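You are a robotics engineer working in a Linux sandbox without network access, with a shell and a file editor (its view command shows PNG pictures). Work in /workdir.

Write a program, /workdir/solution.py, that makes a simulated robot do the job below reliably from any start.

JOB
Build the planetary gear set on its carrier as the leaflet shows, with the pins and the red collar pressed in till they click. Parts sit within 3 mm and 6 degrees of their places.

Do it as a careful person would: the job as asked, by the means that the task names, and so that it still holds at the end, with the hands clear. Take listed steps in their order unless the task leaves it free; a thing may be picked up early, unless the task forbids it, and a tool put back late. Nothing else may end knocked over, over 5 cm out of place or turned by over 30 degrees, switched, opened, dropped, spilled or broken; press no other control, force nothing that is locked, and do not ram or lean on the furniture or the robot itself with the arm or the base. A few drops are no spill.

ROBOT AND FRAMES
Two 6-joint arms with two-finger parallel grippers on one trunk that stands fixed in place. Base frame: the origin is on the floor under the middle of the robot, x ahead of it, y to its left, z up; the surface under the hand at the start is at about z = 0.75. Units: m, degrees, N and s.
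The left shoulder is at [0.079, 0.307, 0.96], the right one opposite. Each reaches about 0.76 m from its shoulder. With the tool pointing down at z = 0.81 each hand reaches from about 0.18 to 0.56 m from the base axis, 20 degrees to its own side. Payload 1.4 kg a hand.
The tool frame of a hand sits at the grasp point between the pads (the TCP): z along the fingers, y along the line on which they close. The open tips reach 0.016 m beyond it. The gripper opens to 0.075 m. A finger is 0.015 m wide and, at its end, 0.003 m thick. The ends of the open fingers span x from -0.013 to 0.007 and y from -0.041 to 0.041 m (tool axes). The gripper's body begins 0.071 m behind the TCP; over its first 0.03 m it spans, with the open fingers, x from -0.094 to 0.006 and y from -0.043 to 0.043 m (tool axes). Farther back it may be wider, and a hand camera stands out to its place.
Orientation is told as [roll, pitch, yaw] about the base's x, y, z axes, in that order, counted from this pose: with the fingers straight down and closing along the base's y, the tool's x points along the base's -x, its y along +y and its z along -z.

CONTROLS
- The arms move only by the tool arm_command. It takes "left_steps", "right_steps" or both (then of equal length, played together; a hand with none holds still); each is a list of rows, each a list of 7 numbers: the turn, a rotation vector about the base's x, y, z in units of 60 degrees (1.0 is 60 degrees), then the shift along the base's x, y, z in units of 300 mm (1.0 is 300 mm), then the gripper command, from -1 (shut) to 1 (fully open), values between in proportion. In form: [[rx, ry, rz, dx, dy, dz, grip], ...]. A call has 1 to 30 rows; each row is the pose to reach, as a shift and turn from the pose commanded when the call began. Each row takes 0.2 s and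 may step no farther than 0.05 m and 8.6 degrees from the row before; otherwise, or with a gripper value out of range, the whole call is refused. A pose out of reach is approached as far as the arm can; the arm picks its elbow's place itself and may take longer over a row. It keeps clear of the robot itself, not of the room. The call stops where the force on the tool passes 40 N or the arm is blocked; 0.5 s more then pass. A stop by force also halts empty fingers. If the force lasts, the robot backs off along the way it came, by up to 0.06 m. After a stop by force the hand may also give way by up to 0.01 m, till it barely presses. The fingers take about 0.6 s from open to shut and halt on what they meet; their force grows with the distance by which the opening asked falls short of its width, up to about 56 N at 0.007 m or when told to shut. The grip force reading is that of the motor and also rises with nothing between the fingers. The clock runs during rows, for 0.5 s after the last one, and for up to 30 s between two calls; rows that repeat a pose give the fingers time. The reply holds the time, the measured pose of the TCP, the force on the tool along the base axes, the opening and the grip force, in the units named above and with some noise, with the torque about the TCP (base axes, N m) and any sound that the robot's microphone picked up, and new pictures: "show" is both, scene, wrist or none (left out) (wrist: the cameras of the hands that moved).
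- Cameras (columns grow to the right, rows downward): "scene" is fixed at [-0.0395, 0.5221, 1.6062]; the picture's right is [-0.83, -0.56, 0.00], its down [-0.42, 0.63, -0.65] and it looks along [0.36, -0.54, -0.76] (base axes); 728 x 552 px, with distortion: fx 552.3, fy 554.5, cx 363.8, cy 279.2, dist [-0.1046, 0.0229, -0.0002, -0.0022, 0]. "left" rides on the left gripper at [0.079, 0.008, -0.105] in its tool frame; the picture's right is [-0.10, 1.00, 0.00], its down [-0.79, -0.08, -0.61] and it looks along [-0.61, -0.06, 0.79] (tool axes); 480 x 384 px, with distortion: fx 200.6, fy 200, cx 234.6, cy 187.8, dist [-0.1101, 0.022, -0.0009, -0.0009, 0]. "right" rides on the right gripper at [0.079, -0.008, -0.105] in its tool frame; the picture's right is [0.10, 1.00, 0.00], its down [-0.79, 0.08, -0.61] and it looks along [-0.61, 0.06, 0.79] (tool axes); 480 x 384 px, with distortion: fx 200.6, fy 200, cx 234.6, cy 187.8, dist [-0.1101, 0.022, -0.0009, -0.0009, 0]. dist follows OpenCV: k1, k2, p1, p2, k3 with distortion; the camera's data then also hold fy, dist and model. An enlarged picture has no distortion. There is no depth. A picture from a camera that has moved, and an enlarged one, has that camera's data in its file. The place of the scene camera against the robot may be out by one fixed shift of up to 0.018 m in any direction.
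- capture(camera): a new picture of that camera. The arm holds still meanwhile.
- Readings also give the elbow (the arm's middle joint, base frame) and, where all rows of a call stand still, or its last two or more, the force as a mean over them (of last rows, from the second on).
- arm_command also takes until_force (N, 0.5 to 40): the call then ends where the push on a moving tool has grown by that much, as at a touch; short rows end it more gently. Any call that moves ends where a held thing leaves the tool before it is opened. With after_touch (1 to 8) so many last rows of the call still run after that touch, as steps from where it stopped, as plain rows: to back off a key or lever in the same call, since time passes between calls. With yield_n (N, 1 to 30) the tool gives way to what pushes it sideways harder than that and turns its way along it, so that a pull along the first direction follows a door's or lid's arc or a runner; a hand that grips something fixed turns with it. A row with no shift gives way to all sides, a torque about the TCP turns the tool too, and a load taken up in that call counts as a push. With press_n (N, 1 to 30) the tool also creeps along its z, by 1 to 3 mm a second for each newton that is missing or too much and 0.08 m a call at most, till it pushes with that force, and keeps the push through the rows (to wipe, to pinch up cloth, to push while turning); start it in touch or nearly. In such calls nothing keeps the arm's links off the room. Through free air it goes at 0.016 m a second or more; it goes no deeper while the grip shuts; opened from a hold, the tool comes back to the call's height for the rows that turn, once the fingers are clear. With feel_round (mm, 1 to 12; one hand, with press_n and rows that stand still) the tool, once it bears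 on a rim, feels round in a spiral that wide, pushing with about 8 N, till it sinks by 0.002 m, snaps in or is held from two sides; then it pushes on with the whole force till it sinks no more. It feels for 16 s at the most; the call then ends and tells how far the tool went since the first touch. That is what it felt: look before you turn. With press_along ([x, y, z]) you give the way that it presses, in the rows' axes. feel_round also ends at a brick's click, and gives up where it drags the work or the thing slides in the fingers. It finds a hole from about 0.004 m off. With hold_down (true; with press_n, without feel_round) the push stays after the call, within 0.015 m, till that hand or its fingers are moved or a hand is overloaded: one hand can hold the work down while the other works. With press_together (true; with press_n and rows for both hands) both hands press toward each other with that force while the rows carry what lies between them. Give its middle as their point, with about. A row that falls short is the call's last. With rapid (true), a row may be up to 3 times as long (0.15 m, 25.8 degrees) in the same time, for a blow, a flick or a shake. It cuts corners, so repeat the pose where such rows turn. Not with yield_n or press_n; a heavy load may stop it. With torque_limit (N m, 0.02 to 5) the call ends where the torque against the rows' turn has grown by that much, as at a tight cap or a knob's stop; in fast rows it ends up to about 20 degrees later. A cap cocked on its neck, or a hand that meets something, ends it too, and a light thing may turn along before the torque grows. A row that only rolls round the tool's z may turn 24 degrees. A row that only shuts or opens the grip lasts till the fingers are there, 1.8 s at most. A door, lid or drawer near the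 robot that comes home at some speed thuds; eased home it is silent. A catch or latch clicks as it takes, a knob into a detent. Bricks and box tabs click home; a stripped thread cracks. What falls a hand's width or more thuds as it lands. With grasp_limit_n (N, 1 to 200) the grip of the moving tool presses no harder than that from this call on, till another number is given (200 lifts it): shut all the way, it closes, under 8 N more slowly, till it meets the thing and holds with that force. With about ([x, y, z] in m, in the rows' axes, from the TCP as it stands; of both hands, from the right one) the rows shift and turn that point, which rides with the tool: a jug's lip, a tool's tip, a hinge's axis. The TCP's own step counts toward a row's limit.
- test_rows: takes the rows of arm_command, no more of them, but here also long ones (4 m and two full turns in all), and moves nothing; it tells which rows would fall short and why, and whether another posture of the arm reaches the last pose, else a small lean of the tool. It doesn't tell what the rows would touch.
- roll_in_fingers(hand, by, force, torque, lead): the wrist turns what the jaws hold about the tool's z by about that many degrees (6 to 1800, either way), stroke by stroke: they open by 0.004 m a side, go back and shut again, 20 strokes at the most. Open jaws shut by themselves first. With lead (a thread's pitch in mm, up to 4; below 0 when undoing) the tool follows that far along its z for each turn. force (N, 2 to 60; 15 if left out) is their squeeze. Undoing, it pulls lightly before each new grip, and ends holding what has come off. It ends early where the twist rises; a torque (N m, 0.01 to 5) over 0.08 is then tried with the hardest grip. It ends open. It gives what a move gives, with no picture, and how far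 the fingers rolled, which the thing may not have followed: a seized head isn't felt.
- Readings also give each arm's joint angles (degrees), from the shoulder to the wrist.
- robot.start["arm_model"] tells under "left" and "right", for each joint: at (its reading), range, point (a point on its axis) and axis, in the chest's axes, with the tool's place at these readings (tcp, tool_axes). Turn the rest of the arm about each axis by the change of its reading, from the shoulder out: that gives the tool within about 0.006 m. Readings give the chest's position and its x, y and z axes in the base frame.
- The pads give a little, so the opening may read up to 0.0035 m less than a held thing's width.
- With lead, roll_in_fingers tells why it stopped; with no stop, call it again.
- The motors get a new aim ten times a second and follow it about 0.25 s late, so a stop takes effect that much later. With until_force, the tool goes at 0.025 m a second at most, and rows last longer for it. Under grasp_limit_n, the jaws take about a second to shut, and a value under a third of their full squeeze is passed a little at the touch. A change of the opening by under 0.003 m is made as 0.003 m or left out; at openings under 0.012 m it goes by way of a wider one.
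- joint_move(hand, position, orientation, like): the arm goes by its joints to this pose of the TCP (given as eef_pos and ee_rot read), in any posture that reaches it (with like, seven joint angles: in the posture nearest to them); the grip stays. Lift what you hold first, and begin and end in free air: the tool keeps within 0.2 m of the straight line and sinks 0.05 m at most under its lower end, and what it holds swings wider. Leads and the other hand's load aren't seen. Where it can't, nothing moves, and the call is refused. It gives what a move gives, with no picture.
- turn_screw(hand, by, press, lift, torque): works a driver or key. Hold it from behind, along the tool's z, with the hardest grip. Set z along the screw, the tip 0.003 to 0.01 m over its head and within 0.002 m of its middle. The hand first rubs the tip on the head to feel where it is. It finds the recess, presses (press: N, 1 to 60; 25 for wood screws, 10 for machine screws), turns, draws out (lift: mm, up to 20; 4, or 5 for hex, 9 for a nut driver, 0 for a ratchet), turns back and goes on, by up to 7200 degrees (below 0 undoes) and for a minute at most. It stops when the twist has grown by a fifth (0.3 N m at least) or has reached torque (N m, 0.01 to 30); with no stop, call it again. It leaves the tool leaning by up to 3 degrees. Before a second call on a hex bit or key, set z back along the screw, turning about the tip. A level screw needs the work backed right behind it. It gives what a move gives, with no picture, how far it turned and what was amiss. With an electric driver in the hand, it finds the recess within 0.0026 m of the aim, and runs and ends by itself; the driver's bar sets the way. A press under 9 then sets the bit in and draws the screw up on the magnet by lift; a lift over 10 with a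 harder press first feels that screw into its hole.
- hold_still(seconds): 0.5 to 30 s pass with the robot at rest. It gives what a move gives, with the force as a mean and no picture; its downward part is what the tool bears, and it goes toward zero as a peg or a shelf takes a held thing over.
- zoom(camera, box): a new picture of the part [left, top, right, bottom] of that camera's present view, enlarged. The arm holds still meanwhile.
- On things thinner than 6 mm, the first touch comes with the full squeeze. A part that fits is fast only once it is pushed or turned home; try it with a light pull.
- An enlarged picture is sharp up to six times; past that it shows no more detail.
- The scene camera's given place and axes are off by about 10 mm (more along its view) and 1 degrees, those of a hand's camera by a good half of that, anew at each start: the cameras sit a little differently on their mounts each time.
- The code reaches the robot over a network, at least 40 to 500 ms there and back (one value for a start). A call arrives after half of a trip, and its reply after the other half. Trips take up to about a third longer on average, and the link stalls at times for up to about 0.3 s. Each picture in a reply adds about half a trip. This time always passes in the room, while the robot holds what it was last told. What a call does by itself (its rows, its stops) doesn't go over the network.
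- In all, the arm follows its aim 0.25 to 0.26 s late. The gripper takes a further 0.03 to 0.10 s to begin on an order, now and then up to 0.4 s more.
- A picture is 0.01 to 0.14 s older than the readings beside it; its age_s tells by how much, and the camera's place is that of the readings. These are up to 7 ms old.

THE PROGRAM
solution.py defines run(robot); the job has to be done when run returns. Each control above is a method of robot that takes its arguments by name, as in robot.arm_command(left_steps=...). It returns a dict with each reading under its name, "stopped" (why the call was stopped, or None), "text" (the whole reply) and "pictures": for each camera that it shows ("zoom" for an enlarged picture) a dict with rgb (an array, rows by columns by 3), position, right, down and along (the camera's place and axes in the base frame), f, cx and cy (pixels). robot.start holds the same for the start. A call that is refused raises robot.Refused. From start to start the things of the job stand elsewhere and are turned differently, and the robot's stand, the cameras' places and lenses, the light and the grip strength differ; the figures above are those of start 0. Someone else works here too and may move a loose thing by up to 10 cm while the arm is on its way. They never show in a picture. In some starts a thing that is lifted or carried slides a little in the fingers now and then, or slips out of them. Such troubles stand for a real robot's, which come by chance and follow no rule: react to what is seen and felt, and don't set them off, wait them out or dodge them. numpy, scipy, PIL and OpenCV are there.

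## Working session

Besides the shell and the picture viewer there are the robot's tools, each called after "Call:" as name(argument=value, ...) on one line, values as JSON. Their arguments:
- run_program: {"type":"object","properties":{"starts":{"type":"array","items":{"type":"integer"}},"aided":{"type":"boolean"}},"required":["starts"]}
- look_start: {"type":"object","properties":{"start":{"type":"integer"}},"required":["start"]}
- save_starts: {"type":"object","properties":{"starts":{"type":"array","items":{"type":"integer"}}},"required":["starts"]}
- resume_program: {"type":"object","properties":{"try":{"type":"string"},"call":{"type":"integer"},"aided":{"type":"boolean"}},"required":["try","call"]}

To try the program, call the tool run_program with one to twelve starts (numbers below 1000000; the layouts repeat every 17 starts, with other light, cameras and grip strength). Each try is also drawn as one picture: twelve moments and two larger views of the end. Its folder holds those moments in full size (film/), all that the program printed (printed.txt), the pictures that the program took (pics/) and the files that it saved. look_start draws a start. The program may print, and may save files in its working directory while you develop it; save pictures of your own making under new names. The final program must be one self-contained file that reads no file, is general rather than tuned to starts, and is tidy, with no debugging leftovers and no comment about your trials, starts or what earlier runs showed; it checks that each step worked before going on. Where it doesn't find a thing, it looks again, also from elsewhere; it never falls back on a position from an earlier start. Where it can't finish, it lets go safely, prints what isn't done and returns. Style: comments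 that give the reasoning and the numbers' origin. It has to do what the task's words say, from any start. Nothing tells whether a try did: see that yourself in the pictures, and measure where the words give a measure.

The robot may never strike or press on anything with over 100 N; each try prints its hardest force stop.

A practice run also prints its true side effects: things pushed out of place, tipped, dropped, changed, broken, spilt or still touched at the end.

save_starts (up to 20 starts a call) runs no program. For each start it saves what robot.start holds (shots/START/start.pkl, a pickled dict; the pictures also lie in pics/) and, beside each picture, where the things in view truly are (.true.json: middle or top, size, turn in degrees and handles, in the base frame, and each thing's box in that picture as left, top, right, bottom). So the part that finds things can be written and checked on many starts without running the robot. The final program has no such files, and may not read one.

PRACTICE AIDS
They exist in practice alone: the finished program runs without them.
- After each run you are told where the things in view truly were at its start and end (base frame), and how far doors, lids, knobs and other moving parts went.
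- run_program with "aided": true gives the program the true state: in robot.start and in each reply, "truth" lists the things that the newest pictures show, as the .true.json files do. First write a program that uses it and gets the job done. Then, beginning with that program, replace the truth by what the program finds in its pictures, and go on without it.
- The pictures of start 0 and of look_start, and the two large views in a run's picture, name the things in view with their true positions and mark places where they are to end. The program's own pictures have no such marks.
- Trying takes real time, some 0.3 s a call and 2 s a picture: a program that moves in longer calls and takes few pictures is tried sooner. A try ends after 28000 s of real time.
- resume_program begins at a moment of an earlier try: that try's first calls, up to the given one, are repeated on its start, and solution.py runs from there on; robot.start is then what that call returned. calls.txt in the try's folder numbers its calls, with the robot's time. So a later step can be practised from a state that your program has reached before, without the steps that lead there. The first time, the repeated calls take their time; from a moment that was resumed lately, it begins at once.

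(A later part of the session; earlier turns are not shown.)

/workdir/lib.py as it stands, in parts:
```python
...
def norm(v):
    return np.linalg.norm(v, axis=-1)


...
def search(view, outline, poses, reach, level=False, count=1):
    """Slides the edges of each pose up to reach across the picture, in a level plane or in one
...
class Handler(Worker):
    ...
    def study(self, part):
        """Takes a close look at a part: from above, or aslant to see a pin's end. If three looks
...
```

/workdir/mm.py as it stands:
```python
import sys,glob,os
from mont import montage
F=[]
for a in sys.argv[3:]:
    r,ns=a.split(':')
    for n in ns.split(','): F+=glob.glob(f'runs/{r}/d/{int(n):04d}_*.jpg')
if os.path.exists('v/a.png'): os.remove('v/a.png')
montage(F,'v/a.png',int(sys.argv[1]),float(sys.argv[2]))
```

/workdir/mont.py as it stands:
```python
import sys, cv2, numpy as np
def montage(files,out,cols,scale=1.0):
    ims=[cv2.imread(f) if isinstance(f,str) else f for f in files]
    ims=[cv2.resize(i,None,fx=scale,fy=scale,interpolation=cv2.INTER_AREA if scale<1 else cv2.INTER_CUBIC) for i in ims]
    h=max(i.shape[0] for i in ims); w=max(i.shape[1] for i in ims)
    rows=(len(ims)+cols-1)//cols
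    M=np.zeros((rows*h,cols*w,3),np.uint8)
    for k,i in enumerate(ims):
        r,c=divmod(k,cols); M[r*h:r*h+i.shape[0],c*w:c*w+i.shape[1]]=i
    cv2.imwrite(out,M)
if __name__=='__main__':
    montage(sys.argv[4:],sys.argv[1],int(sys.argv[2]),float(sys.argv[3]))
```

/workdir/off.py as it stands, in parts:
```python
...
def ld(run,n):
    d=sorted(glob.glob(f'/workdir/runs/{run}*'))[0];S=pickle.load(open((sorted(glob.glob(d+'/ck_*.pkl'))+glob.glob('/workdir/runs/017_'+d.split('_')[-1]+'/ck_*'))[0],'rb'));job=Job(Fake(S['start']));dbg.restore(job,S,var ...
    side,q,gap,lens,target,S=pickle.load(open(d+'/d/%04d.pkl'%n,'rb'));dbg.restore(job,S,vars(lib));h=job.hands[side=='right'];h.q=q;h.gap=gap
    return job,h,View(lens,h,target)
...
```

```bash
cd /workdir && cat > o32.py <<'E'
import glob,re,sys,collections
import numpy as np
np.set_printoptions(precision=2,suppress=True,linewidth=170)
A=lambda s:np.array(s.split(),float)
D=collections.defaultdict(list)
for f in sorted(sum([glob.glob('runs/%s_*/log.txt'%r) for r in sys.argv[1:]],[])):
    run=f.split('/')[1];L=open(f).read().split('\n')
    pins=[A(m.group(1)) for l in L for m in [re.search(r'miss .* pinion pin \[(.*?)\]',l)] if m]
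    pins=[p[:2] for p in pins if p[2]<793.5];u=[]
    for p in pins:
        if all(np.linalg.norm(p-q)>9 for q in u): u.append(p)
    if len(u)<4: continue
    seats=u+[np.mean(u,0)];done=set();spots=[];study=None
    for l in L:
        m=re.search(r' spot [a-z ]+ \[.*?\] \[(.*?)\] \[(.*?)\]',l)
        if m: spots.append((A(m.group(1)),A(m.group(2))))
        m=re.search(r'PICK (\w+) ([a-z ]+?) \[(.*?)\]',l)
        if m: side,name=m.groups()[:2];k=l;study=spots[-1] if spots else None;spots=[];pk=A(m.group(3));helds=[]
        m=re.search(r'CARRY \S+ \[(.*)\]',l)
        if m: tp=A(m.group(1))
        m=re.search(r' held \d+ \S+ \[(.*?)\]',l)
        if m: helds.append(A(m.group(1)))
        m=re.search(r' carrier (\S+) \d+ \[(.*?)\]',l)
        if m: car=A(m.group(2));cs=float(m.group(1))
        m=re.search(r'(\d+) miss \[(.*?)\] \[(.*?)\] .*?\[(.*?)\] yaw \S+ tilt (\d+)',l)
        if m and k not in done and study:
            done.add(k)
            seen=A(m.group(2));t=A(m.group(4))
            true=min((t[:2]-s for s in seats),key=np.linalg.norm)
            H=lambda a:np.array([np.cos(np.radians(a)),np.sin(np.radians(a))])
            e=seen[:2]-true;h=H(tp[3]);hp=H(pk[3])
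            hs=sum((s[0] for s in spots),np.zeros(6));hd=sum(helds,np.zeros(6))
            D[name].append(([e@h,tp[4],study[0][2]+study[1][2],hs[:2]@hp,hs[2],hd[:2]@h,hd[2],car[:2]@h,car[2],cs],run[4:],m.group(1)))
for k,v in D.items():
    v.sort(key=lambda r:r[0][0]);a=np.array([r[0] for r in v]);print(k,len(v),'mean',a.mean(0),'\n   sd',a.std(0),'\n  corr',np.corrcoef(a.T)[0])
    if k in('pinion','pin'):
        print('   err lean studyz homeR homeZ heldR heldZ carR carZ')
        for r in v[:9]+v[-3:]: print('  ',np.array(r[0]).round(1),*r[1:])
E
python3 o32.py 032
```

```text
pin 38 mean [ -0.73  28.06 768.28   0.05  -0.71  -0.02   0.01   0.1   -1.41   0.91] 
   sd [1.08 6.61 0.34 1.3  0.77 0.1  1.01 0.63 0.68 0.12] 
  corr [ 1.   -0.12  0.13  0.37 -0.17 -0.45 -0.03  0.17  0.14  0.02]
   err lean studyz homeR homeZ heldR heldZ carR carZ
   [ -5.5  40.4 767.8  -2.4   0.    0.3  -0.9  -1.6  -2.8   0.8] start20 481
   [ -2.6  45.4 768.3   4.1  -3.1   0.    0.7  -0.6  -2.8   0.9] start20 1471
   [ -1.8  24.6 767.8   0.1  -0.9  -0.   -0.1   0.6  -1.6   0.8] start19 309
   [ -1.4  15.  768.2  -1.   -0.3   0.1   0.    1.4  -0.9   0.9] start0 415
   [ -1.2  20.1 768.2  -0.4  -0.6   0.    0.    0.8  -0.9   0.9] start0 254
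   [ -1.2  25.3 768.   -0.   -0.8   0.    0.2   0.5  -2.1   0.9] start0 559
   [ -1.2  30.3 768.   -0.1  -0.6   0.1   0.9   0.1  -1.8   1. ] start9 177
   [ -1.   25.1 768.1  -0.4  -0.9  -0.    0.1  -0.6  -1.3   1. ] start12 219
   [ -1.   25.1 767.6   0.8  -0.7   0.   -0.2   0.5  -2.5   0.9] start28 339
   [  0.1  30.1 768.3  -0.6   0.1   0.1   0.2   0.4  -2.3   1. ] start9 559
   [  0.6  39.9 768.4   3.8  -3.1  -0.   -0.1  -1.1  -2.    0.8] start20 814
   [  2.5  35.3 767.7   3.6  -2.5  -0.1  -1.8  -0.7  -3.2   0.8] start20 342
bearing 9 mean [ -0.14  27.94 762.12   0.9    0.36   0.02  -0.03   0.34  -0.99   0.92] 
   sd [0.76 7.94 4.64 0.37 0.67 0.61 0.91 0.48 0.57 0.08] 
  corr [ 1.    0.83 -0.89 -0.14 -0.36  0.11 -0.3  -0.77 -0.49 -0.46]
centre gear 9 mean [  0.53  21.77 761.31   1.09  -0.77   0.38  -0.52   0.46  -0.46   0.95] 
   sd [0.63 9.78 0.47 0.97 0.58 0.54 0.81 0.45 0.36 0.05] 
  corr [ 1.    0.06  0.38  0.22  0.66  0.51  0.24 -0.1  -0.55  0.01]
pinion 37 mean [ -1.14  31.08 761.66  -0.5   -1.53   0.01   0.07   0.51  -0.93   0.87] 
   sd [ 1.76 10.47  2.55  1.43  1.3   0.43  0.75  0.66  0.63  0.09] 
  corr [ 1.   -0.31 -0.29  0.6   0.44 -0.1  -0.42 -0.08  0.42  0.06]
   err lean studyz homeR homeZ heldR heldZ carR carZ
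   [ -7.9  55.1 759.6  -2.1  -4.5  -0.3   3.9  -0.6  -2.7   0.8] start20 2121
   [ -4.5  35.2 772.4  -1.8  -2.8   0.9   0.    0.7  -0.6   0.9] start0 945
   [ -3.5  50.1 760.   -0.2  -2.6  -0.3  -0.2   0.8  -1.3   0.7] start12 767
   [ -3.3  19.9 765.6  -4.7  -4.1   0.6  -0.8   0.2  -1.1   0.9] start0 821
   [ -3.   45.5 761.1  -1.5  -1.8  -0.2   0.1   0.7  -1.4   1. ] start20 1869
   [ -2.8  49.8 760.6  -1.8  -3.9   0.    0.    0.3  -2.7   0.6] start20 2009
   [ -2.6  20.1 761.1   0.6   1.2  -0.1   0.    1.7  -0.9   0.9] start0 903
   [ -2.5  40.1 768.7  -3.2  -3.8  -0.1  -0.4   0.9  -0.9   1. ] start7 771
   [ -2.4  20.1 761.1  -1.7  -0.8   0.1  -0.3   0.3  -0.6   0.9] start12 678
   [  0.7  25.5 760.7   0.7  -1.2   0.3  -0.2   1.   -0.4   0.9] start22 666
   [  0.8  40.3 761.1   1.2  -1.2  -0.    0.   -1.1  -0.7   0.9] start22 826
   [  1.3  50.2 760.3   0.3  -2.5  -0.2   0.1  -0.8  -0.5   0.9] start7 891
ring gear 7 mean [  1.37  29.11 757.49   2.87   1.    -6.86  -0.49   1.01   0.46   0.73] 
   sd [0.55 5.03 0.93 0.67 0.59 1.17 0.39 0.48 0.51 0.09] 
  corr [ 1.    0.69 -0.12  0.05 -0.03 -0.18  0.29 -0.39  0.25 -0.21]
star plate 7 mean [ -0.14  23.1  764.07   1.53   1.11   0.14   0.17   0.25  -0.9    0.83] 
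   sd [0.29 2.35 0.97 0.63 0.72 0.78 0.39 0.25 0.39 0.09] 
  corr [ 1.   -0.06 -0.15  0.19  0.06  0.69 -0.17  0.01  0.03 -0.27]
collar 7 mean [  0.25  22.96 755.89   0.43   0.03   0.44  -0.4   -0.28  -0.9    0.75] 
   sd [ 0.29 10.52  0.31  0.78  0.54  0.3   0.75  0.33  0.36  0.15] 
  corr [ 1.   -0.6   0.6   0.37  0.53  0.17 -0.61  0.5   0.73  0.39]
```

```bash
cd /workdir && sed -i "s#d=sorted(glob.glob(f'/workdir/runs/{run}\*'))\[0\]#d=sorted(glob.glob(f'/workdir/runs/{run}'))[0]#" off.py && for x in "0 860 945" "0 786 821" "7 720 771"; do set -- $x; ./lg 032_start$1 $2 $3 | grep -E 'spot pinion|PICK|gripped|lifted'; done; ls runs/032_start0/d | awk '$0>"0900" && $0<"0930"' | grep jpg
```

```text
 861 spot pinion [9.5 8.8] [0.9 0.3 0.9 0.4 0.2 -0.1] [351.4 48.7 760.2] planet pinion [362.0 46.0 760.0] yaw -115.0 tilt 0
 863 PICK right pinion [349.2 42.0 775.2 65.1 20.4 0.2] 0.00
 865 spot pinion [9.1] [-0.1 1.3 1.1 0.3 0.1 0.2] [352.3 48.9 761.2] planet pinion [362.0 46.0 760.0] yaw -115.0 tilt 0
 871 spot pinion [9.1] [-0.3 -0.4 0.1 -0.1 0.1 -0.2] [352.3 50.1 762.3] planet pinion [362.0 46.0 760.0] yaw -115.0 tilt 0
 877 gripped 32.20 [-0.1 0.4 -0.7 0.1 -0.1 0.3]
 878 lifted 32.20 [0.1 0.6 -1.1] [1.4 -0.0 24.4]
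 912 spot pinion [0.0 7.2] [4.4 -1.7 12.1 -0.0 -0.0 0.7] [221.7 292.6 760.3] planet pinion [237.0 288.0 760.0] yaw -148.0 tilt 0
 914 PICK right pinion [226.7 281.2 785.9 93.2 35.1 0.0] 0.00
 917 spot pinion [8.6] [-1.2 -1.9 -1.7 0.3 0.2 -0.0] [226.1 290.9 772.4] planet pinion [237.0 288.0 760.0] yaw -148.0 tilt 0
 923 spot pinion [8.6] [-0.0 -0.0 -1.1 0.3 0.0 -0.0] [224.9 289.0 770.7] planet pinion [237.0 288.0 760.0] yaw -148.0 tilt 0
 929 gripped 32.00 [0.8 0.6 -0.1 0.2 0.2 0.0]
 930 lifted 32.00 [-0.3 -2.2 -2.1] [6.0 -0.1 24.5]
 788 spot pinion [8.0 8.3] [-0.7 -3.5 5.3 -6.6 3.8 -0.1] [415.1 84.2 760.3] planet pinion [426.0 80.0 760.0] yaw 83.0 tilt 0
 790 PICK left pinion [413.0 90.2 778.9 -66.9 24.4 -6.0] 0.00
 792 spot pinion [9.1] [0.3 4.8 -3.1 5.5 -3.2 -2.3] [415.1 81.8 765.5] planet pinion [426.0 80.0 760.0] yaw 83.0 tilt 0
 798 spot pinion [9.1] [0.1 0.5 -1.0 0.9 -0.3 -0.9] [414.9 85.7 762.4] planet pinion [426.0 80.0 760.0] yaw 83.0 tilt 0
 804 gripped 32.00 [-0.1 0.0 -0.1 0.2 -0.2 -0.3]
 805 lifted 32.00 [1.0 0.2 -1.8] [1.1 -0.0 25.1]
 736 spot pinion [0.0 8.3] [1.8 1.0 8.2 0.8 -0.2 0.9] [364.7 252.7 760.5] planet pinion [369.0 250.0 760.0] yaw -108.0 tilt 0
 738 PICK right pinion [358.7 246.2 781.6 42.7 40.8 0.8] 0.00
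 741 spot pinion [8.3] [-3.1 -1.2 -3.0 -0.5 0.2 -1.2] [366.4 253.6 768.6] planet pinion [369.0 250.0 760.0] yaw -108.0 tilt 0
 747 spot pinion [8.9] [0.1 -0.2 -0.8 0.1 0.2 0.6] [363.4 252.5 765.6] planet pinion [369.0 250.0 760.0] yaw -108.0 tilt 0
 753 gripped 32.00 [-0.0 -0.3 -1.8 -0.0 -0.2 0.1]
 754 lifted 32.00 [0.7 1.1 -2.9] [5.6 0.0 23.2]
0903_sight.jpg
0908_seat.jpg
0908_sight.jpg
0910_sight.jpg
0912_spot.jpg
0917_spot.jpg
0923_spot.jpg
```

```bash
cd /workdir && rm -f v/a.png; python3 mm.py 4 0.5 032_start0:912,788,861 032_start7:736 && echo ok
```

```text
ok
```

View /workdir/v/a.png

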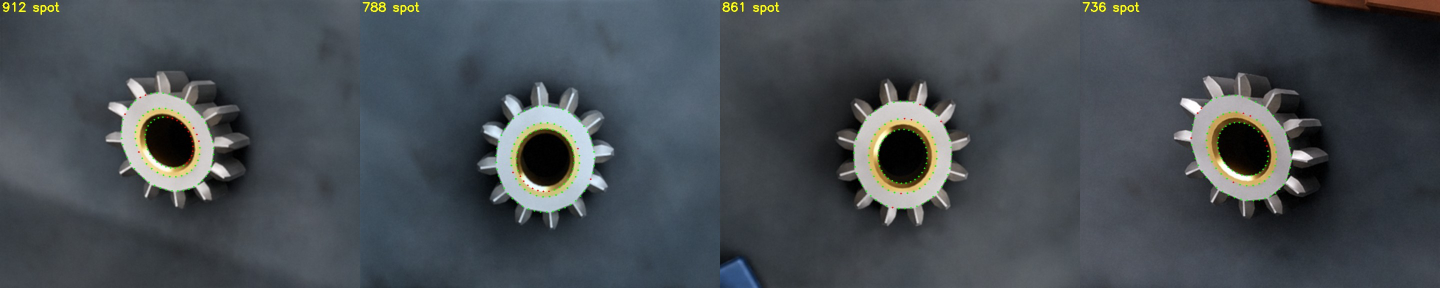

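```bash
cd /workdir && ./lg 032_start9 975 1012 'sink|options' | cut -c1-150; ls runs/032_start9/d | grep hunt | head -3; ./lg 032_start20 2105 2160 'options' | cut -c1-150; ls runs/032_start20/d | awk '$0>"2120" && $0<"2160"' | grep jpg
```

```text
 976    travel right [1.3 -5.0 1.9 -0.6 -0.4 -0.8] [0.5 0.7 1.0]
 977 spot ring gear [7.4 6.5] [0.3 1.0 -0.2 -0.1 -0.3 0.3] [569.8 -351.6 759.8] ring gear [574.0 -348.0 760.0] yaw -93.0 tilt 0
 979 PICK right ring gear [554.0 -298.8 772.0 1.0 30.5 -0.4] 0.00
 981    travel right [-0.8 -0.4 -2.3 0.2 1.5 0.3] [-1.0 0.1 -0.5]
 983 spot ring gear [7.7] [1.1 -0.4 -0.0 0.1 0.6 -0.5] [570.0 -350.6 759.6] ring gear [574.0 -348.0 760.0] yaw -93.0 tilt 0
 989 spot ring gear [7.1] [0.2 0.0 -0.3 0.0 -0.0 0.1] [571.2 -351.0 759.6] ring gear [574.0 -348.0 760.0] yaw -93.0 tilt 0
 995 gripped 10.50 [0.7 0.2 0.2 0.1 -0.1 -0.1]
 996 lifted 10.50 [-1.1 0.0 -5.6] [-0.9 -52.0 27.1]
 996 CARRY 2.23 [518.6 -44.1 805.1 29.6 30.1 0.1]
 997 STOPPED  10 (right hand): the held thing left the tool
 997 TEXT stopped in row 10 (right hand): the held thing left the tool; the commanded pose is now the measured one
 997 TROUBLE the ring gear slipped out of the fingers
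 998    travel right [0.3 -0.0 -0.3 -0.0 -0.0 -0.3] [-0.7 -0.2 -0.2]
1001    travel right [-1.2 3.3 -3.4 -0.2 0.2 0.6] [-0.5 0.1 0.4]
1004    travel right [-0.6 -1.1 0.6 0.0 0.0 -0.3] [-1.7 -0.3 -0.4]
1007    travel right [1.0 -0.6 -0.7 -0.0 -0.1 -0.0] [-0.2 0.0 -0.2]
1009    travel right [-0.4 3.4 -3.8 -0.2 0.3 0.1] [2.1 -0.2 0.0]
1011    travel right [-1.0 4.8 -3.8 -0.2 0.2 0.5] [1.5 -0.8 0.3]
0351_hunt.jpg
0353_hunt.jpg
0355_hunt.jpg
2105 lifted 28.80 [-0.5 0.2 -2.2] [12.2 -0.0 22.3]
2105 CARRY 3.37 [639.9 11.4 804.7 0.0 55.1 0.1]
2106    travel left [1.1 2.1 4.9 -0.2 -0.0 -0.3] [0.0 -0.5 -0.7]
2107 held 1 0.56 [-0.3 -6.9 3.9 -2.5 0.7 -0.8] 28.80 planet pinion [654.0 21.0 848.0] yaw 171.0 tilt 1
2107 INSERT pinion [35.0 0.0 0.0]
2108 held 1 None None 28.80 planet pinion [654.0 21.0 848.0] yaw 171.0 tilt 1
2108 carrier 0.49 56 [-0.3 1.2 -2.0 0.2 0.0 -1.5]
2109    sink 46 [0.2 2.2 1.3 -0.3 0.2 0.2] [0.1 -0.2 -0.7] 28.80
2110    sink 43 [0.1 1.3 0.9 -0.3 0.2 0.1] [-1.5 -0.1 -0.2] 28.80
2111    sink 40 [0.3 0.8 -0.0 -0.3 0.3 -0.0] [-0.5 0.2 -0.2] 28.80
2112 held 1 None None 28.80 planet pinion [653.0 27.0 828.0] yaw 171.0 tilt 2
2112 carrier 0.78 75 [-0.5 0.8 -2.1 0.2 0.2 -2.0]
2113    sink 37 [0.3 0.8 -0.9 -0.1 0.3 0.6] [-1.5 1.4 -0.1] 28.80
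2114    sink 35 [0.9 -0.2 0.6 -0.2 0.1 0.2] [-0.5 -0.2 -1.4] 28.80
2115    sink 33 [0.5 0.0 1.0 -0.2 0.1 0.2] [0.4 -0.1 -0.7] 28.80
2116 held 1 None None 28.80 planet pinion [653.0 26.0 822.0] yaw 170.0 tilt 2
2116 carrier 0.83 78 [-0.3 0.5 -2.1 0.2 0.2 -1.9]
2117    sink 31 [0.8 -0.2 1.3 -0.3 -0.1 0.0] [-1.0 0.4 -1.2] 28.80
2118    sink 29.00 [1.4 -0.9 2.9 -0.5 -0.4 -0.0] [0.7 0.6 0.2] 28.80
2119    sink 26.04 [2.2 -1.7 5.6 -0.6 -0.8 0.0] [-1.5 0.6 0.1] 28.80
2120    sink 23.08 [3.3 -2.0 8.2 -0.7 -1.3 0.2] [-0.7 0.5 0.1] 28.80
2120 reached 31.31 entry 28 lowest 8.26
2121 held 1 None None 28.80 planet pinion [657.0 23.0 821.0] yaw 170.0 tilt 3
2121 carrier 0.83 76 [-0.6 0.7 -2.7 0.3 0.2 -1.9]
2121 miss [4.1 -2.4 32.3] [-0.7 -1.4 0.2] planet pinion [657.0 23.0 821.0] yaw 170.0 tilt 3
2122 STOPPED  3 (left hand): the held thing left the tool
2122 TEXT stopped in row 3 (left hand): the held thing left the tool; the commanded pose is now the measured one
2122 TROUBLE the pinion slipped out of the fingers
2124    travel left [-3.6 -3.9 -3.7 0.5 0.5 -0.2] [-1.2 0.6 -1.1]
2125 FOUND pinion [701.6 32.9 760.4] planet pinion [698.0 41.0 760.0] yaw -97.0 tilt 180
2126    travel left [-2.7 -5.9 2.6 0.2 0.0 -0.5] [0.8 -0.7 0.2]
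2127 spot pinion [5.6 4.8] [-1.6 0.9 -1.1 0.0 0.3 4.1] [701.6 32.9 760.4] planet pinion [698.0 41.0 760.0] yaw -97.0 tilt 180
2129 PICK left pinion [690.4 40.1 771.2 -33.2 49.6 0.0] 0.00
2130    travel left [-2.4 -4.5 4.5 0.3 0.1 -0.2] [0.3 0.3 0.4]
2131 spot pinion [7.4] [0.4 0.1 -0.9 -0.2 0.1 0.0] [700.1 33.8 759.2] planet pinion [698.0 41.0 760.0] yaw -97.0 tilt 180
2132    sink 36.00 [-2.9 -4.5 2.8 0.6 0.1 -0.2] [-0.1 -1.4 -0.7] 48.00
2133    sink 27 [-2.7 -2.7 -1.1 0.3 0.4 -0.3] [-1.5 1.3 1.1] 48.00
2134    sink 20 [-0.8 -0.7 -0.1 0.2 0.4 -0.1] [-1.7 0.8 0.9] 48.00
2135    sink 15 [0.9 -0.6 2.9 0.0 0.1 -0.1] [-1.4 1.4 0.3] 48.00
2136    sink 12 [2.3 -0.2 4.4 -0.1 -0.3 -0.1] [-0.9 -0.2 0.6] 48.00
2137 spot pinion [7.2] [0.5 0.3 -1.6 0.3 0.2 -0.1] [700.5 33.9 758.3] planet pinion [698.0 41.0 760.0] yaw -97.0 tilt 180
2138    sink 9 [4.2 -1.4 5.8 -0.7 -1.3 -0.3] [-2.6 1.4 -0.1] 48.00
2139    sink 6 [4.8 -1.7 8.3 -0.8 -1.6 -0.3] [0.4 -0.7 1.7] 48.00
2139 TROUBLE the fingers could not get down to the pinion
2141    travel left [-2.8 0.3 -7.3 0.3 1.1 -0.6] [-1.0 -0.2 -0.4]
2142 spot pinion [6.0 4.9] [2.1 -0.0 0.8 -0.1 -0.3 0.6] [701.0 34.2 756.8] planet pinion [698.0 41.0 760.0] yaw -97.0 tilt 180
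2144 PICK left pinion [693.3 40.4 769.5 -32.6 49.6 0.1] 0.00
2145    travel left [-2.8 -4.9 2.5 0.3 0.1 -0.3] [-1.4 0.3 0.5]
2146 spot pinion [7.3] [-1.4 -0.9 0.0 0.0 -0.1 -0.1] [703.0 34.2 757.5] planet pinion [698.0 41.0 760.0] yaw -97.0 tilt 180
2147    sink 36.00 [-2.2 -3.7 -0.5 0.3 0.3 -0.3] [0.9 -0.3 -0.6] 48.00
2148    sink 27 [-1.0 -2.1 4.8 0.2 0.2 -0.3] [-0.3 0.8 0.6] 48.00
2149    sink 20 [-1.8 -1.4 0.8 0.3 0.3 -0.2] [0.1 0.2 1.2] 48.00
2150    sink 15 [0.5 -0.7 3.2 0.1 -0.0 -0.2] [-0.7 1.0 1.4] 48.00
2151    sink 12 [2.3 -0.6 4.1 -0.1 -0.5 -0.2] [0.3 -0.3 0.7] 48.00
2152 spot pinion [7.7] [-0.3 -0.3 -0.8 0.1 0.3 0.0] [701.6 33.2 757.6] planet pinion [698.0 41.0 760.0] yaw -97.0 tilt 180
2153    sink 9 [5.1 -1.0 5.5 -0.5 -1.8 -0.2] [1.6 0.0 1.1] 48.00
2154    sink 6 [5.1 -1.3 7.7 -0.5 -1.5 -0.3] [-2.0 1.0 2.3] 48.00
2155    sink 4 [5.3 -1.8 8.9 -0.6 -1.4 -0.2] [1.0 -0.6 2.1] 48.00
2155 TROUBLE the fingers could not get down to the pinion
2157    travel left [-1.4 0.3 -7.4 0.3 0.8 -0.4] [0.9 -0.9 -1.1]
2158 spot pinion [5.8 5.0] [1.5 1.2 0.5 -0.2 -0.0 0.1] [701.4 32.9 756.8] planet pinion [698.0 41.0 760.0] yaw -97.0 tilt 180
2160 PICK left pinion [692.7 40.7 768.5 -32.6 54.5 -0.1] 0.00
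2121_sight.jpg
2125_hunt.jpg
2127_spot.jpg
2131_spot.jpg
2137_spot.jpg
2142_spot.jpg
2146_spot.jpg
2152_spot.jpg
2158_spot.jpg
```

```bash
cd /workdir && rm -f v/a.png; ls runs/032_start9/d | grep hunt | sed -n 4,12p | tr '\n' ' '; python3 mm.py 4 0.55 032_start20:2107,2125,2137,2146 032_start9:999,1002,1005,1008 && echo ok; ./lg 032_start20 2085 2105 'options' | cut -c1-150
```

```text
0357_hunt.jpg 0359_hunt.jpg 0361_hunt.jpg 0366_hunt.jpg 0368_hunt.jpg 0370_hunt.jpg 0373_hunt.jpg 0375_hunt.jpg 0377_hunt.jpg ok
2085 carrier 0.95 211 [-1.6 -1.1 -0.2 -0.2 0.5 -2.7]
2085 phase 0.63 -7.61
2085 phase 0.36 4.93
2085 phase 0.56 -2.62
2085 phase 0.38 -46.57
2087    travel left [0.0 -2.7 -2.6 0.6 0.2 -0.4] [1.7 -0.3 0.3]
2088 spot pinion [9.3 8.8] [0.3 -1.1 -0.2 0.1 0.2 0.1] [764.4 312.6 759.8] planet pinion [761.0 317.0 760.0] yaw 169.0 tilt 0
2090 PICK left pinion [752.7 313.9 770.8 -11.6 54.8 0.5] 0.00
2091    travel left [-0.0 3.0 4.4 0.2 -0.0 -0.3] [-0.7 -0.3 -1.1]
2092 spot pinion [7.9] [-0.1 0.6 -3.8 0.0 0.2 7.0] [764.6 311.6 759.6] planet pinion [761.0 317.0 760.0] yaw 169.0 tilt 0
2093    sink 36.00 [-0.2 3.3 -1.5 0.2 0.2 -0.1] [1.2 -0.8 0.6] 48.00
2094    sink 27 [1.0 0.8 6.8 0.2 -0.3 -0.1] [0.0 0.0 0.3] 48.00
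2095    sink 20 [-0.6 0.1 -2.3 0.3 0.3 0.0] [-2.7 0.7 0.5] 48.00
2096    sink 15 [-0.2 -0.2 0.3 0.2 0.1 -0.1] [-1.8 0.0 0.3] 48.00
2097    sink 12 [0.7 -0.4 1.3 0.2 -0.1 -0.2] [-0.7 0.9 0.3] 48.00
2098 spot pinion [6.4] [-2.5 -2.6 -0.7 0.1 0.1 0.1] [764.6 312.2 755.9] planet pinion [761.0 317.0 760.0] yaw 169.0 tilt 0
2099    sink 9 [-1.3 2.2 -4.7 0.2 0.3 -0.1] [1.0 -0.1 0.3] 48.00
2100    sink 6 [0.4 0.5 0.4 0.2 -0.0 -0.0] [-1.1 -0.8 0.7] 48.00
2101    sink 4 [0.4 0.3 2.1 0.2 -0.0 -0.1] [-1.2 0.1 0.6] 48.00
2102    sink 2 [1.0 -0.4 2.5 0.2 -0.2 -0.0] [0.5 -0.1 0.6] 48.00
2103    sink 0 [0.6 -0.5 1.4 0.2 -0.3 -0.1] [0.2 1.1 1.5] 48.00
2104 gripped 28.80 [0.9 -0.9 1.6 0.1 -0.1 -0.1]
2105 lifted 28.80 [-0.5 0.2 -2.2] [12.2 -0.0 22.3]
2105 CARRY 3.37 [639.9 11.4 804.7 0.0 55.1 0.1]
```

View /workdir/v/a.png

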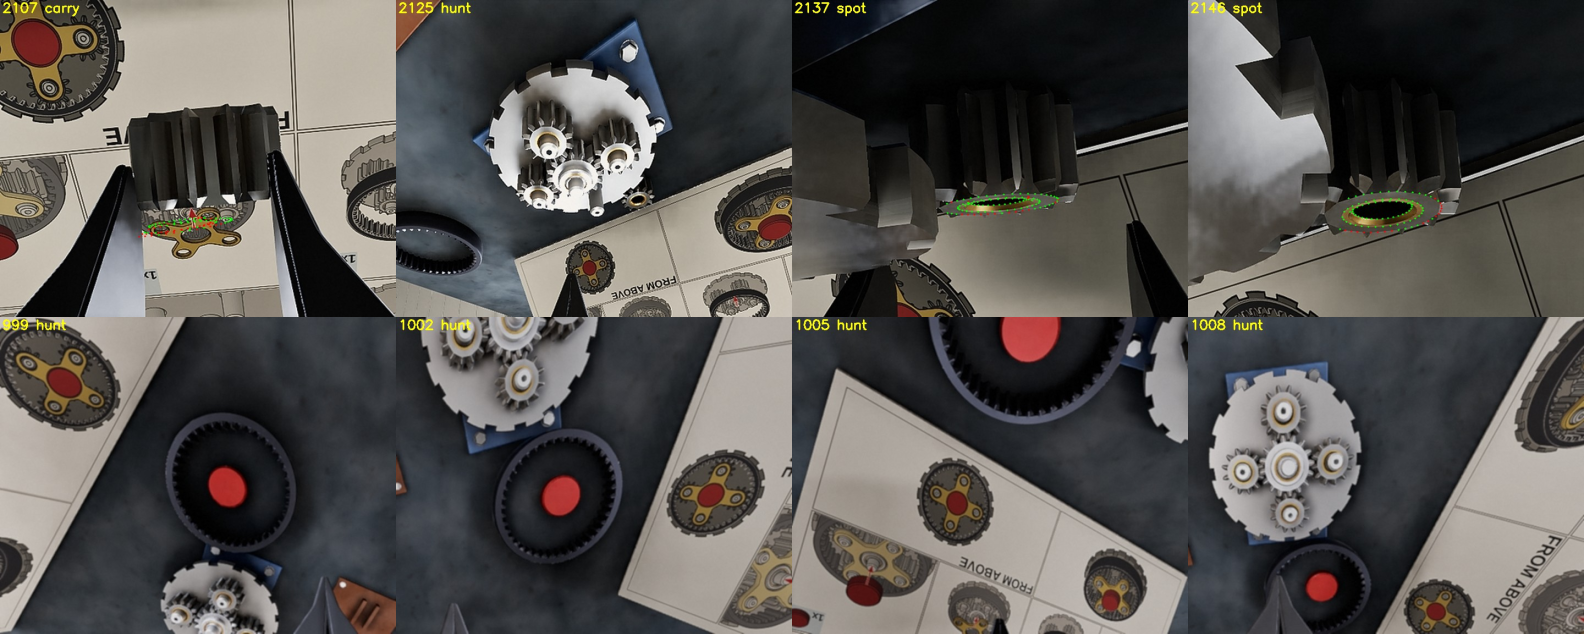

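```bash
cd /workdir && ./lg 032_start12 785 800 'options' | cut -c1-150; echo; ./lg 032_start20 482 553 'options|sink' | cut -c1-150; echo;  ./lg 032_start20 655 690 'options' | cut -c1-150; echo; ./lg 032_start20 1340 1360 'options' | cut -c1-150
```

```text
 785    sink 26.12 [0.1 -0.6 2.3 -0.2 -0.1 0.2] [0.2 0.4 -1.1] 31.80
 786    sink 23.24 [0.7 -1.5 5.1 -0.6 -0.5 0.0] [2.4 -0.2 0.8] 31.80
 787    sink 20.37 [0.8 -1.8 7.7 -0.7 -0.5 0.2] [0.2 -0.1 1.0] 31.80
 788    sink 17.49 [1.1 -2.0 10.2 -0.7 -0.4 0.2] [-2.8 1.3 2.6] 31.80
 788 reached 27.67 entry 28 lowest 0.22
 789 held 1 0.67 [1.4 -0.0 0.1 -0.9 -0.5 0.0] 31.80 planet pinion [512.0 -22.0 820.0] yaw -123.0 tilt 1
 789 carrier 0.70 154 [-0.8 -0.4 -1.6 -0.1 0.2 -0.3]
 789 miss [2.8 -2.5 28.7] [-1.7 -0.9 0.2] planet pinion [512.0 -22.0 820.0] yaw -123.0 tilt 1
 790 FEEL [[-0.0005, -0.0009, -0.0001]]
 791 held 1 None None 31.80 planet pinion [512.0 -24.0 821.0] yaw -125.0 tilt 6
 791 carrier 0.64 160 [-1.0 0.5 -2.9 0.1 0.2 -0.2]
 791 miss [3.3 -4.8 29.4] [-5.5 -4.7 -2.3] planet pinion [512.0 -24.0 821.0] yaw -125.0 tilt 6
 792 CARRY 2.49 [543.2 22.0 802.5 -3.1 48.6 -0.4]
 794    travel left [-34.1 4.8 -20.7 0.2 5.6 -3.5] [-10.7 -0.6 7.5]
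 794 TROUBLE the left hand met something on its way
 795 CARRY 3.11 [589.9 122.4 770.5 -15.0 48.6 -0.4]
 796 STOPPED  12 (left hand): the force on the tool passed its limit at 40 N (the readings are from after the stop)
 796    travel left [-77.2 -87.4 31.2 -17.6 11.6 -19.4] [0.9 -0.9 0.0]
 796 TROUBLE the left hand met something on its way
 797 CARRY 3.11 [589.9 122.4 770.5 -15.0 48.6 -0.4]
 798    travel left [6.3 1.5 -0.9 1.8 -0.9 1.4] [0.0 0.4 -0.5]
 800 held 1 None None 31.80 planet pinion [595.0 119.0 784.0] yaw -42.0 tilt 5
 800 held 25 None None 31.80 planet pinion [595.0 119.0 784.0] yaw -42.0 tilt 5

 482 CARRY inf [647.4 6.3 807.2 51.6 37.3 -0.3]
 482 TROUBLE the pin cannot be put down as it is held
 483 CARRY 2.45 [633.8 141.4 783.2 -15.0 37.3 -0.3]
 484    travel left [-4.4 1.3 -0.6 0.6 1.1 0.1] [0.9 0.4 0.3]
 485 held 1 0.77 [0.1 0.1 0.3 -0.6 -1.0 -0.1] 10.70 pinion pin [634.0 148.0 798.0] yaw 129.0 tilt 6
 496 touched -0.96
 500    travel left [-5.3 1.9 -4.8 1.3 0.8 0.1] [-2.6 0.5 0.0]
 501 spot pin [8.1 7.3] [2.7 1.1 3.4 1.0 1.4 7.7] [640.0 140.0 768.0] pinion pin [643.0 145.0 768.0] yaw 129.0 tilt 0
 501 socket 0.66 0.64
 503 PICK left pin [636.2 143.5 785.8 -22.0 38.3 0.3] 0.00
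 504    travel left [-7.9 2.2 -9.8 1.0 1.9 -0.3] [2.9 -0.7 -0.5]
 506 spot pin [6.7] [-2.3 0.7 -1.0 -0.0 -0.1 -0.1] [643.1 140.8 771.4] pinion pin [643.0 145.0 768.0] yaw 129.0 tilt 0
 512 spot pin [0.0] None [640.9 141.5 770.4] pinion pin [643.0 145.0 768.0] yaw 129.0 tilt 0
 518 gripped 0.00 [0.9 -0.3 0.3 -0.1 -0.4 0.3]
 519 TROUBLE the fingers missed the pin
 521    travel left [1.8 0.4 5.8 -0.1 -0.6 0.3] [-2.5 0.1 -1.1]
 522 spot pin [0.0 0.0] None [640.9 141.5 770.4] pinion pin [654.0 140.0 756.0] yaw 64.0 tilt 90
 522 TROUBLE the pin is not where it was
 525    travel left [1.5 -0.5 0.8 0.3 0.6 -0.4] [0.6 -0.1 -0.6]
 527 FOUND pin [658.9 131.5 755.1] pinion pin [654.0 140.0 756.0] yaw 64.0 tilt 90
 529    travel left [2.0 3.6 6.6 -0.9 0.0 1.0] [-0.6 -0.4 0.1]
 530 spot pin [7.8 7.0] [1.8 1.2 -1.4 0.2 0.4 0.4] [658.9 131.5 755.1] pinion pin [654.0 140.0 756.0] yaw 64.0 tilt 90
 530 socket 0.77 0.37
 532 PICK left pin [642.5 141.6 762.3 -26.4 46.0 -0.0] 0.00
 533    travel left [-0.6 0.2 0.6 -0.6 0.8 0.3] [0.9 -1.0 0.0]
 534 spot pin [0.0] None [660.6 132.6 753.8] pinion pin [654.0 140.0 756.0] yaw 64.0 tilt 90
 534 TROUBLE the pin is no longer there
 536    travel left [1.7 3.8 -2.2 -0.6 0.6 0.3] [-0.4 0.0 0.3]
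 538    travel left [1.7 1.3 0.3 -0.0 0.4 0.6] [1.4 0.3 0.2]
 540    travel left [1.0 3.9 4.7 -0.5 0.1 0.2] [0.8 0.1 0.0]
 542    travel left [1.9 -1.0 -0.1 -0.5 -0.0 0.1] [2.0 -0.4 1.0]
 545    travel left [1.4 4.5 1.7 0.1 0.2 1.0] [-1.2 1.0 -1.2]
 547 FOUND pin [659.8 130.6 755.3] pinion pin [654.0 140.0 756.0] yaw 64.0 tilt 90
 548    travel left [-1.3 -4.2 2.9 0.6 -0.3 -0.4] [-0.3 0.1 0.3]
 549 spot pin [7.1 6.3] [-0.8 2.5 -0.1 0.4 0.9 0.3] [659.8 130.6 755.3] pinion pin [654.0 140.0 756.0] yaw 64.0 tilt 90
 549 socket 0.78 0.78
 551 PICK left pin [641.0 142.1 763.9 -27.0 46.0 0.0] 0.00
 552    travel left [-2.9 -5.4 -2.6 0.5 0.5 -0.8] [1.7 -0.6 -0.6]
 553 spot pin [0.0] None [659.0 133.0 755.5] pinion pin [654.0 140.0 756.0] yaw 64.0 tilt 90
 553 TROUBLE the pin is no longer there

 655    sink -2 [0.0 -0.5 0.7 -0.0 -0.1 -0.2] [-0.6 0.0 0.1] 34.80
 656    sink -4 [0.7 -0.7 1.8 -0.1 -0.1 -0.3] [1.3 0.2 0.8] 34.80
 657    sink -6 [0.8 -0.7 3.6 -0.1 -0.1 -0.3] [-0.2 -0.6 2.1] 34.80
 658    sink -8 [1.2 -0.7 5.3 -0.1 -0.3 -0.4] [1.5 -0.3 4.7] 34.80
 658 touched -2.71
 662    travel left [-2.0 -3.8 -3.0 0.4 0.7 -0.1] [1.7 -0.5 0.1]
 663 spot pin [9.8 9.0] [-1.9 -2.4 -0.6 0.0 0.1 1.5] [560.0 220.0 756.2] pinion pin [550.0 224.0 756.0] yaw 62.0 tilt 90
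 663 socket 0.70 0.26
 665 PICK left pin [541.9 225.8 765.5 -28.3 31.0 0.0] 0.00
 666    travel left [0.3 -3.9 5.0 0.6 -0.1 -0.0] [0.6 -0.1 0.0]
 667 spot pin [8.3] [0.3 0.1 -0.8 -0.1 -0.2 -0.0] [557.9 217.2 755.7] pinion pin [550.0 224.0 756.0] yaw 62.0 tilt 90
 668    sink 36.00 [-0.3 -3.7 1.9 0.3 -0.3 -0.2] [1.0 0.1 0.0] 27.80
 669    sink 27 [-0.5 -1.4 2.5 0.4 -0.5 -0.1] [0.4 -0.1 0.0] 27.80
 670    sink 20 [-0.8 -0.0 0.1 0.2 -0.1 -0.0] [0.0 0.2 0.2] 27.80
 671    sink 15 [0.3 -0.2 -0.2 0.2 -0.1 -0.1] [-0.3 0.2 0.7] 27.80
 672    sink 12 [0.2 -0.3 0.3 0.1 -0.1 -0.2] [-0.2 -0.4 -0.1] 27.80
 673 spot pin [9.3] [0.2 -0.5 -0.5 -0.2 -0.3 -0.1] [558.1 217.3 754.9] pinion pin [550.0 224.0 756.0] yaw 62.0 tilt 90
 674    sink 9 [1.0 0.4 0.9 0.3 0.2 0.0] [0.3 -0.8 -0.4] 27.80
 675    sink 6 [0.6 0.3 0.9 0.3 0.1 -0.0] [0.0 0.2 0.5] 27.80
 676    sink 4 [0.2 0.3 -0.9 0.3 0.1 0.0] [0.5 -0.4 0.1] 27.80
 677    sink 2 [0.3 0.3 0.5 0.3 0.1 0.0] [-0.1 0.4 0.6] 27.80
 678    sink 0 [0.7 0.2 0.1 0.2 -0.0 -0.0] [-0.1 0.6 2.3] 27.80
 679 gripped 10.50 [0.4 -0.6 0.0 0.0 0.1 -0.1]
 680 lifted 10.50 [-0.5 -0.1 -0.5] [-25.3 0.1 26.9]
 680 CARRY 18.44 [622.9 144.5 765.5 -15.0 31.8 0.0]
 681    travel left [0.4 1.8 3.2 0.1 -0.5 -0.2] [0.8 0.4 0.1]
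 682 held 1 None None 10.50 pinion pin [635.0 149.0 791.0] yaw 80.0 tilt 91
 682 held 25 None None 10.50 pinion pin [635.0 149.0 791.0] yaw 80.0 tilt 91
 683    sink 26 [-0.2 1.1 4.6 0.2 -0.4 -0.1] [-0.2 0.4 0.8] 10.50
 684    sink 19 [0.4 0.1 1.6 0.2 -0.4 -0.1] [0.1 -0.2 0.0] 10.50
 685    sink 13 [2.6 -0.7 4.8 0.1 -1.0 -0.1] [-0.1 1.2 0.4] 10.50
 686    sink 8 [5.5 -2.1 9.3 -0.2 -1.5 -0.2] [-5.6 2.4 3.2] 10.50
 686 touched 17.26
 686 TROUBLE something is in the way of the pin
 687 CARRY 19.31 [582.9 224.5 765.5 -15.0 31.8 0.0]
 688    travel left [-1.7 -3.6 -2.9 0.6 0.2 0.1] [3.2 0.0 -1.0]
 689 held 1 0.59 [0.1 0.3 -0.5 0.1 0.3 0.2] 10.50 pinion pin [591.0 224.0 784.0] yaw 76.0 tilt 90
 690    sink 26 [-2.0 -3.7 -1.6 0.3 0.4 -0.2] [-1.3 -0.2 0.7] 10.50

1340    sink 26 [0.2 -0.2 -0.2 -0.1 0.1 0.1] [-2.3 1.2 -0.7] 10.30
1341    sink 19 [1.2 -0.7 2.5 -0.2 -0.1 -0.0] [1.4 0.2 0.3] 10.30
1342    sink 13 [0.0 -0.5 1.5 -0.2 -0.0 -0.0] [-0.3 0.2 -0.1] 10.30
1343    sink 8 [-0.1 -0.2 0.0 -0.1 -0.0 -0.0] [-0.2 0.5 0.4] 10.30
1344    sink 4 [-0.0 -0.2 -0.2 -0.1 -0.1 -0.1] [0.2 0.5 -0.4] 10.30
1345    sink 2 [0.1 -0.2 0.7 -0.1 -0.0 -0.0] [-0.7 0.1 0.5] 10.30
1346    sink 0 [0.1 -0.2 2.6 -0.1 -0.1 -0.0] [-0.6 0.5 1.0] 10.30
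1347    sink -2 [0.3 -0.3 4.3 -0.1 -0.1 0.0] [-0.5 0.4 2.2] 10.30
1348    sink -4 [0.9 -0.4 6.0 -0.1 -0.2 -0.0] [-1.5 0.0 3.5] 10.30
1348 touched 2.05
1352    travel left [0.8 -0.6 -4.8 -0.1 0.3 -0.2] [1.5 0.9 0.0]
1353 spot pin [6.0 5.7] [-5.9 -0.4 -1.3 -1.9 -0.9 -5.2] [580.0 220.0 768.0] pinion pin [574.0 223.0 756.0] yaw 83.0 tilt 90
1353 socket -0.84 0.03
1355 PICK left pin [571.0 228.6 778.4 -71.0 57.1 0.1] 0.00
1356    travel left [2.1 -3.8 3.3 0.5 -0.6 -0.4] [-0.8 -0.5 0.5]
1357 spot pin [0.0] None [574.3 219.0 766.7] pinion pin [574.0 223.0 756.0] yaw 83.0 tilt 90
1357 TROUBLE the pin is no longer there
1359    travel left [0.7 -0.9 -1.9 -0.1 0.2 0.3] [-1.3 1.5 -0.7]
1360 FOUND pin [581.6 215.3 754.9] pinion pin [574.0 223.0 756.0] yaw 83.0 tilt 90
```

```bash
cd /workdir && rm -f v/a.png; python3 mm.py 4 0.55 032_start20:501,506,512,530,534,682,1353,1357 && echo ok; ./lg 032_start20 1318 1339 'options|sink' | cut -c1-150
```

```text
ok
1319 PICK left pin [612.5 216.2 766.0 -20.7 22.0 -0.0] 0.00
1320    travel left [1.2 -4.0 1.3 0.1 -0.5 -0.5] [-1.8 1.4 -0.2]
1321 spot pin [9.5] [-0.2 -0.3 -0.3 -0.5 -1.2 -0.5] [616.0 214.8 755.9] pinion pin [611.0 221.0 756.0] yaw 70.0 tilt 90
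1327 spot pin [8.4] [0.5 -0.2 -1.0 -0.2 -0.4 0.1] [615.7 214.4 756.1] pinion pin [611.0 221.0 756.0] yaw 70.0 tilt 90
1333 gripped 10.30 [0.3 0.1 0.2 -0.2 -0.0 -0.2]
1334 lifted 10.30 [-1.2 0.1 -1.6] [17.0 -0.0 3.5]
1334 CARRY 23.89 [561.0 223.8 766.1 -105.0 24.3 0.0]
1335    travel left [-0.2 -3.9 0.3 0.3 0.0 -0.6] [-2.0 0.1 -0.7]
1336 held 1 None None 10.30 pinion pin [551.0 221.0 786.0] yaw -15.0 tilt 90
1336 held 25 0.70 [-6.6 -13.6 22.2 81.4 -23.1 3.4] 10.30 pinion pin [551.0 221.0 786.0] yaw -15.0 tilt 90
1336 CARRY 44.32 [578.2 222.2 774.0 0.0 18.9 -2.8]
1338    travel left [-0.4 0.9 -4.0 -0.1 0.7 -0.6] [0.0 -0.2 -0.6]
1339 held 1 0.63 [0.2 5.4 8.2 -2.4 -1.7 8.5] 10.30 pinion pin [575.0 229.0 789.0] yaw 84.0 tilt 96
```

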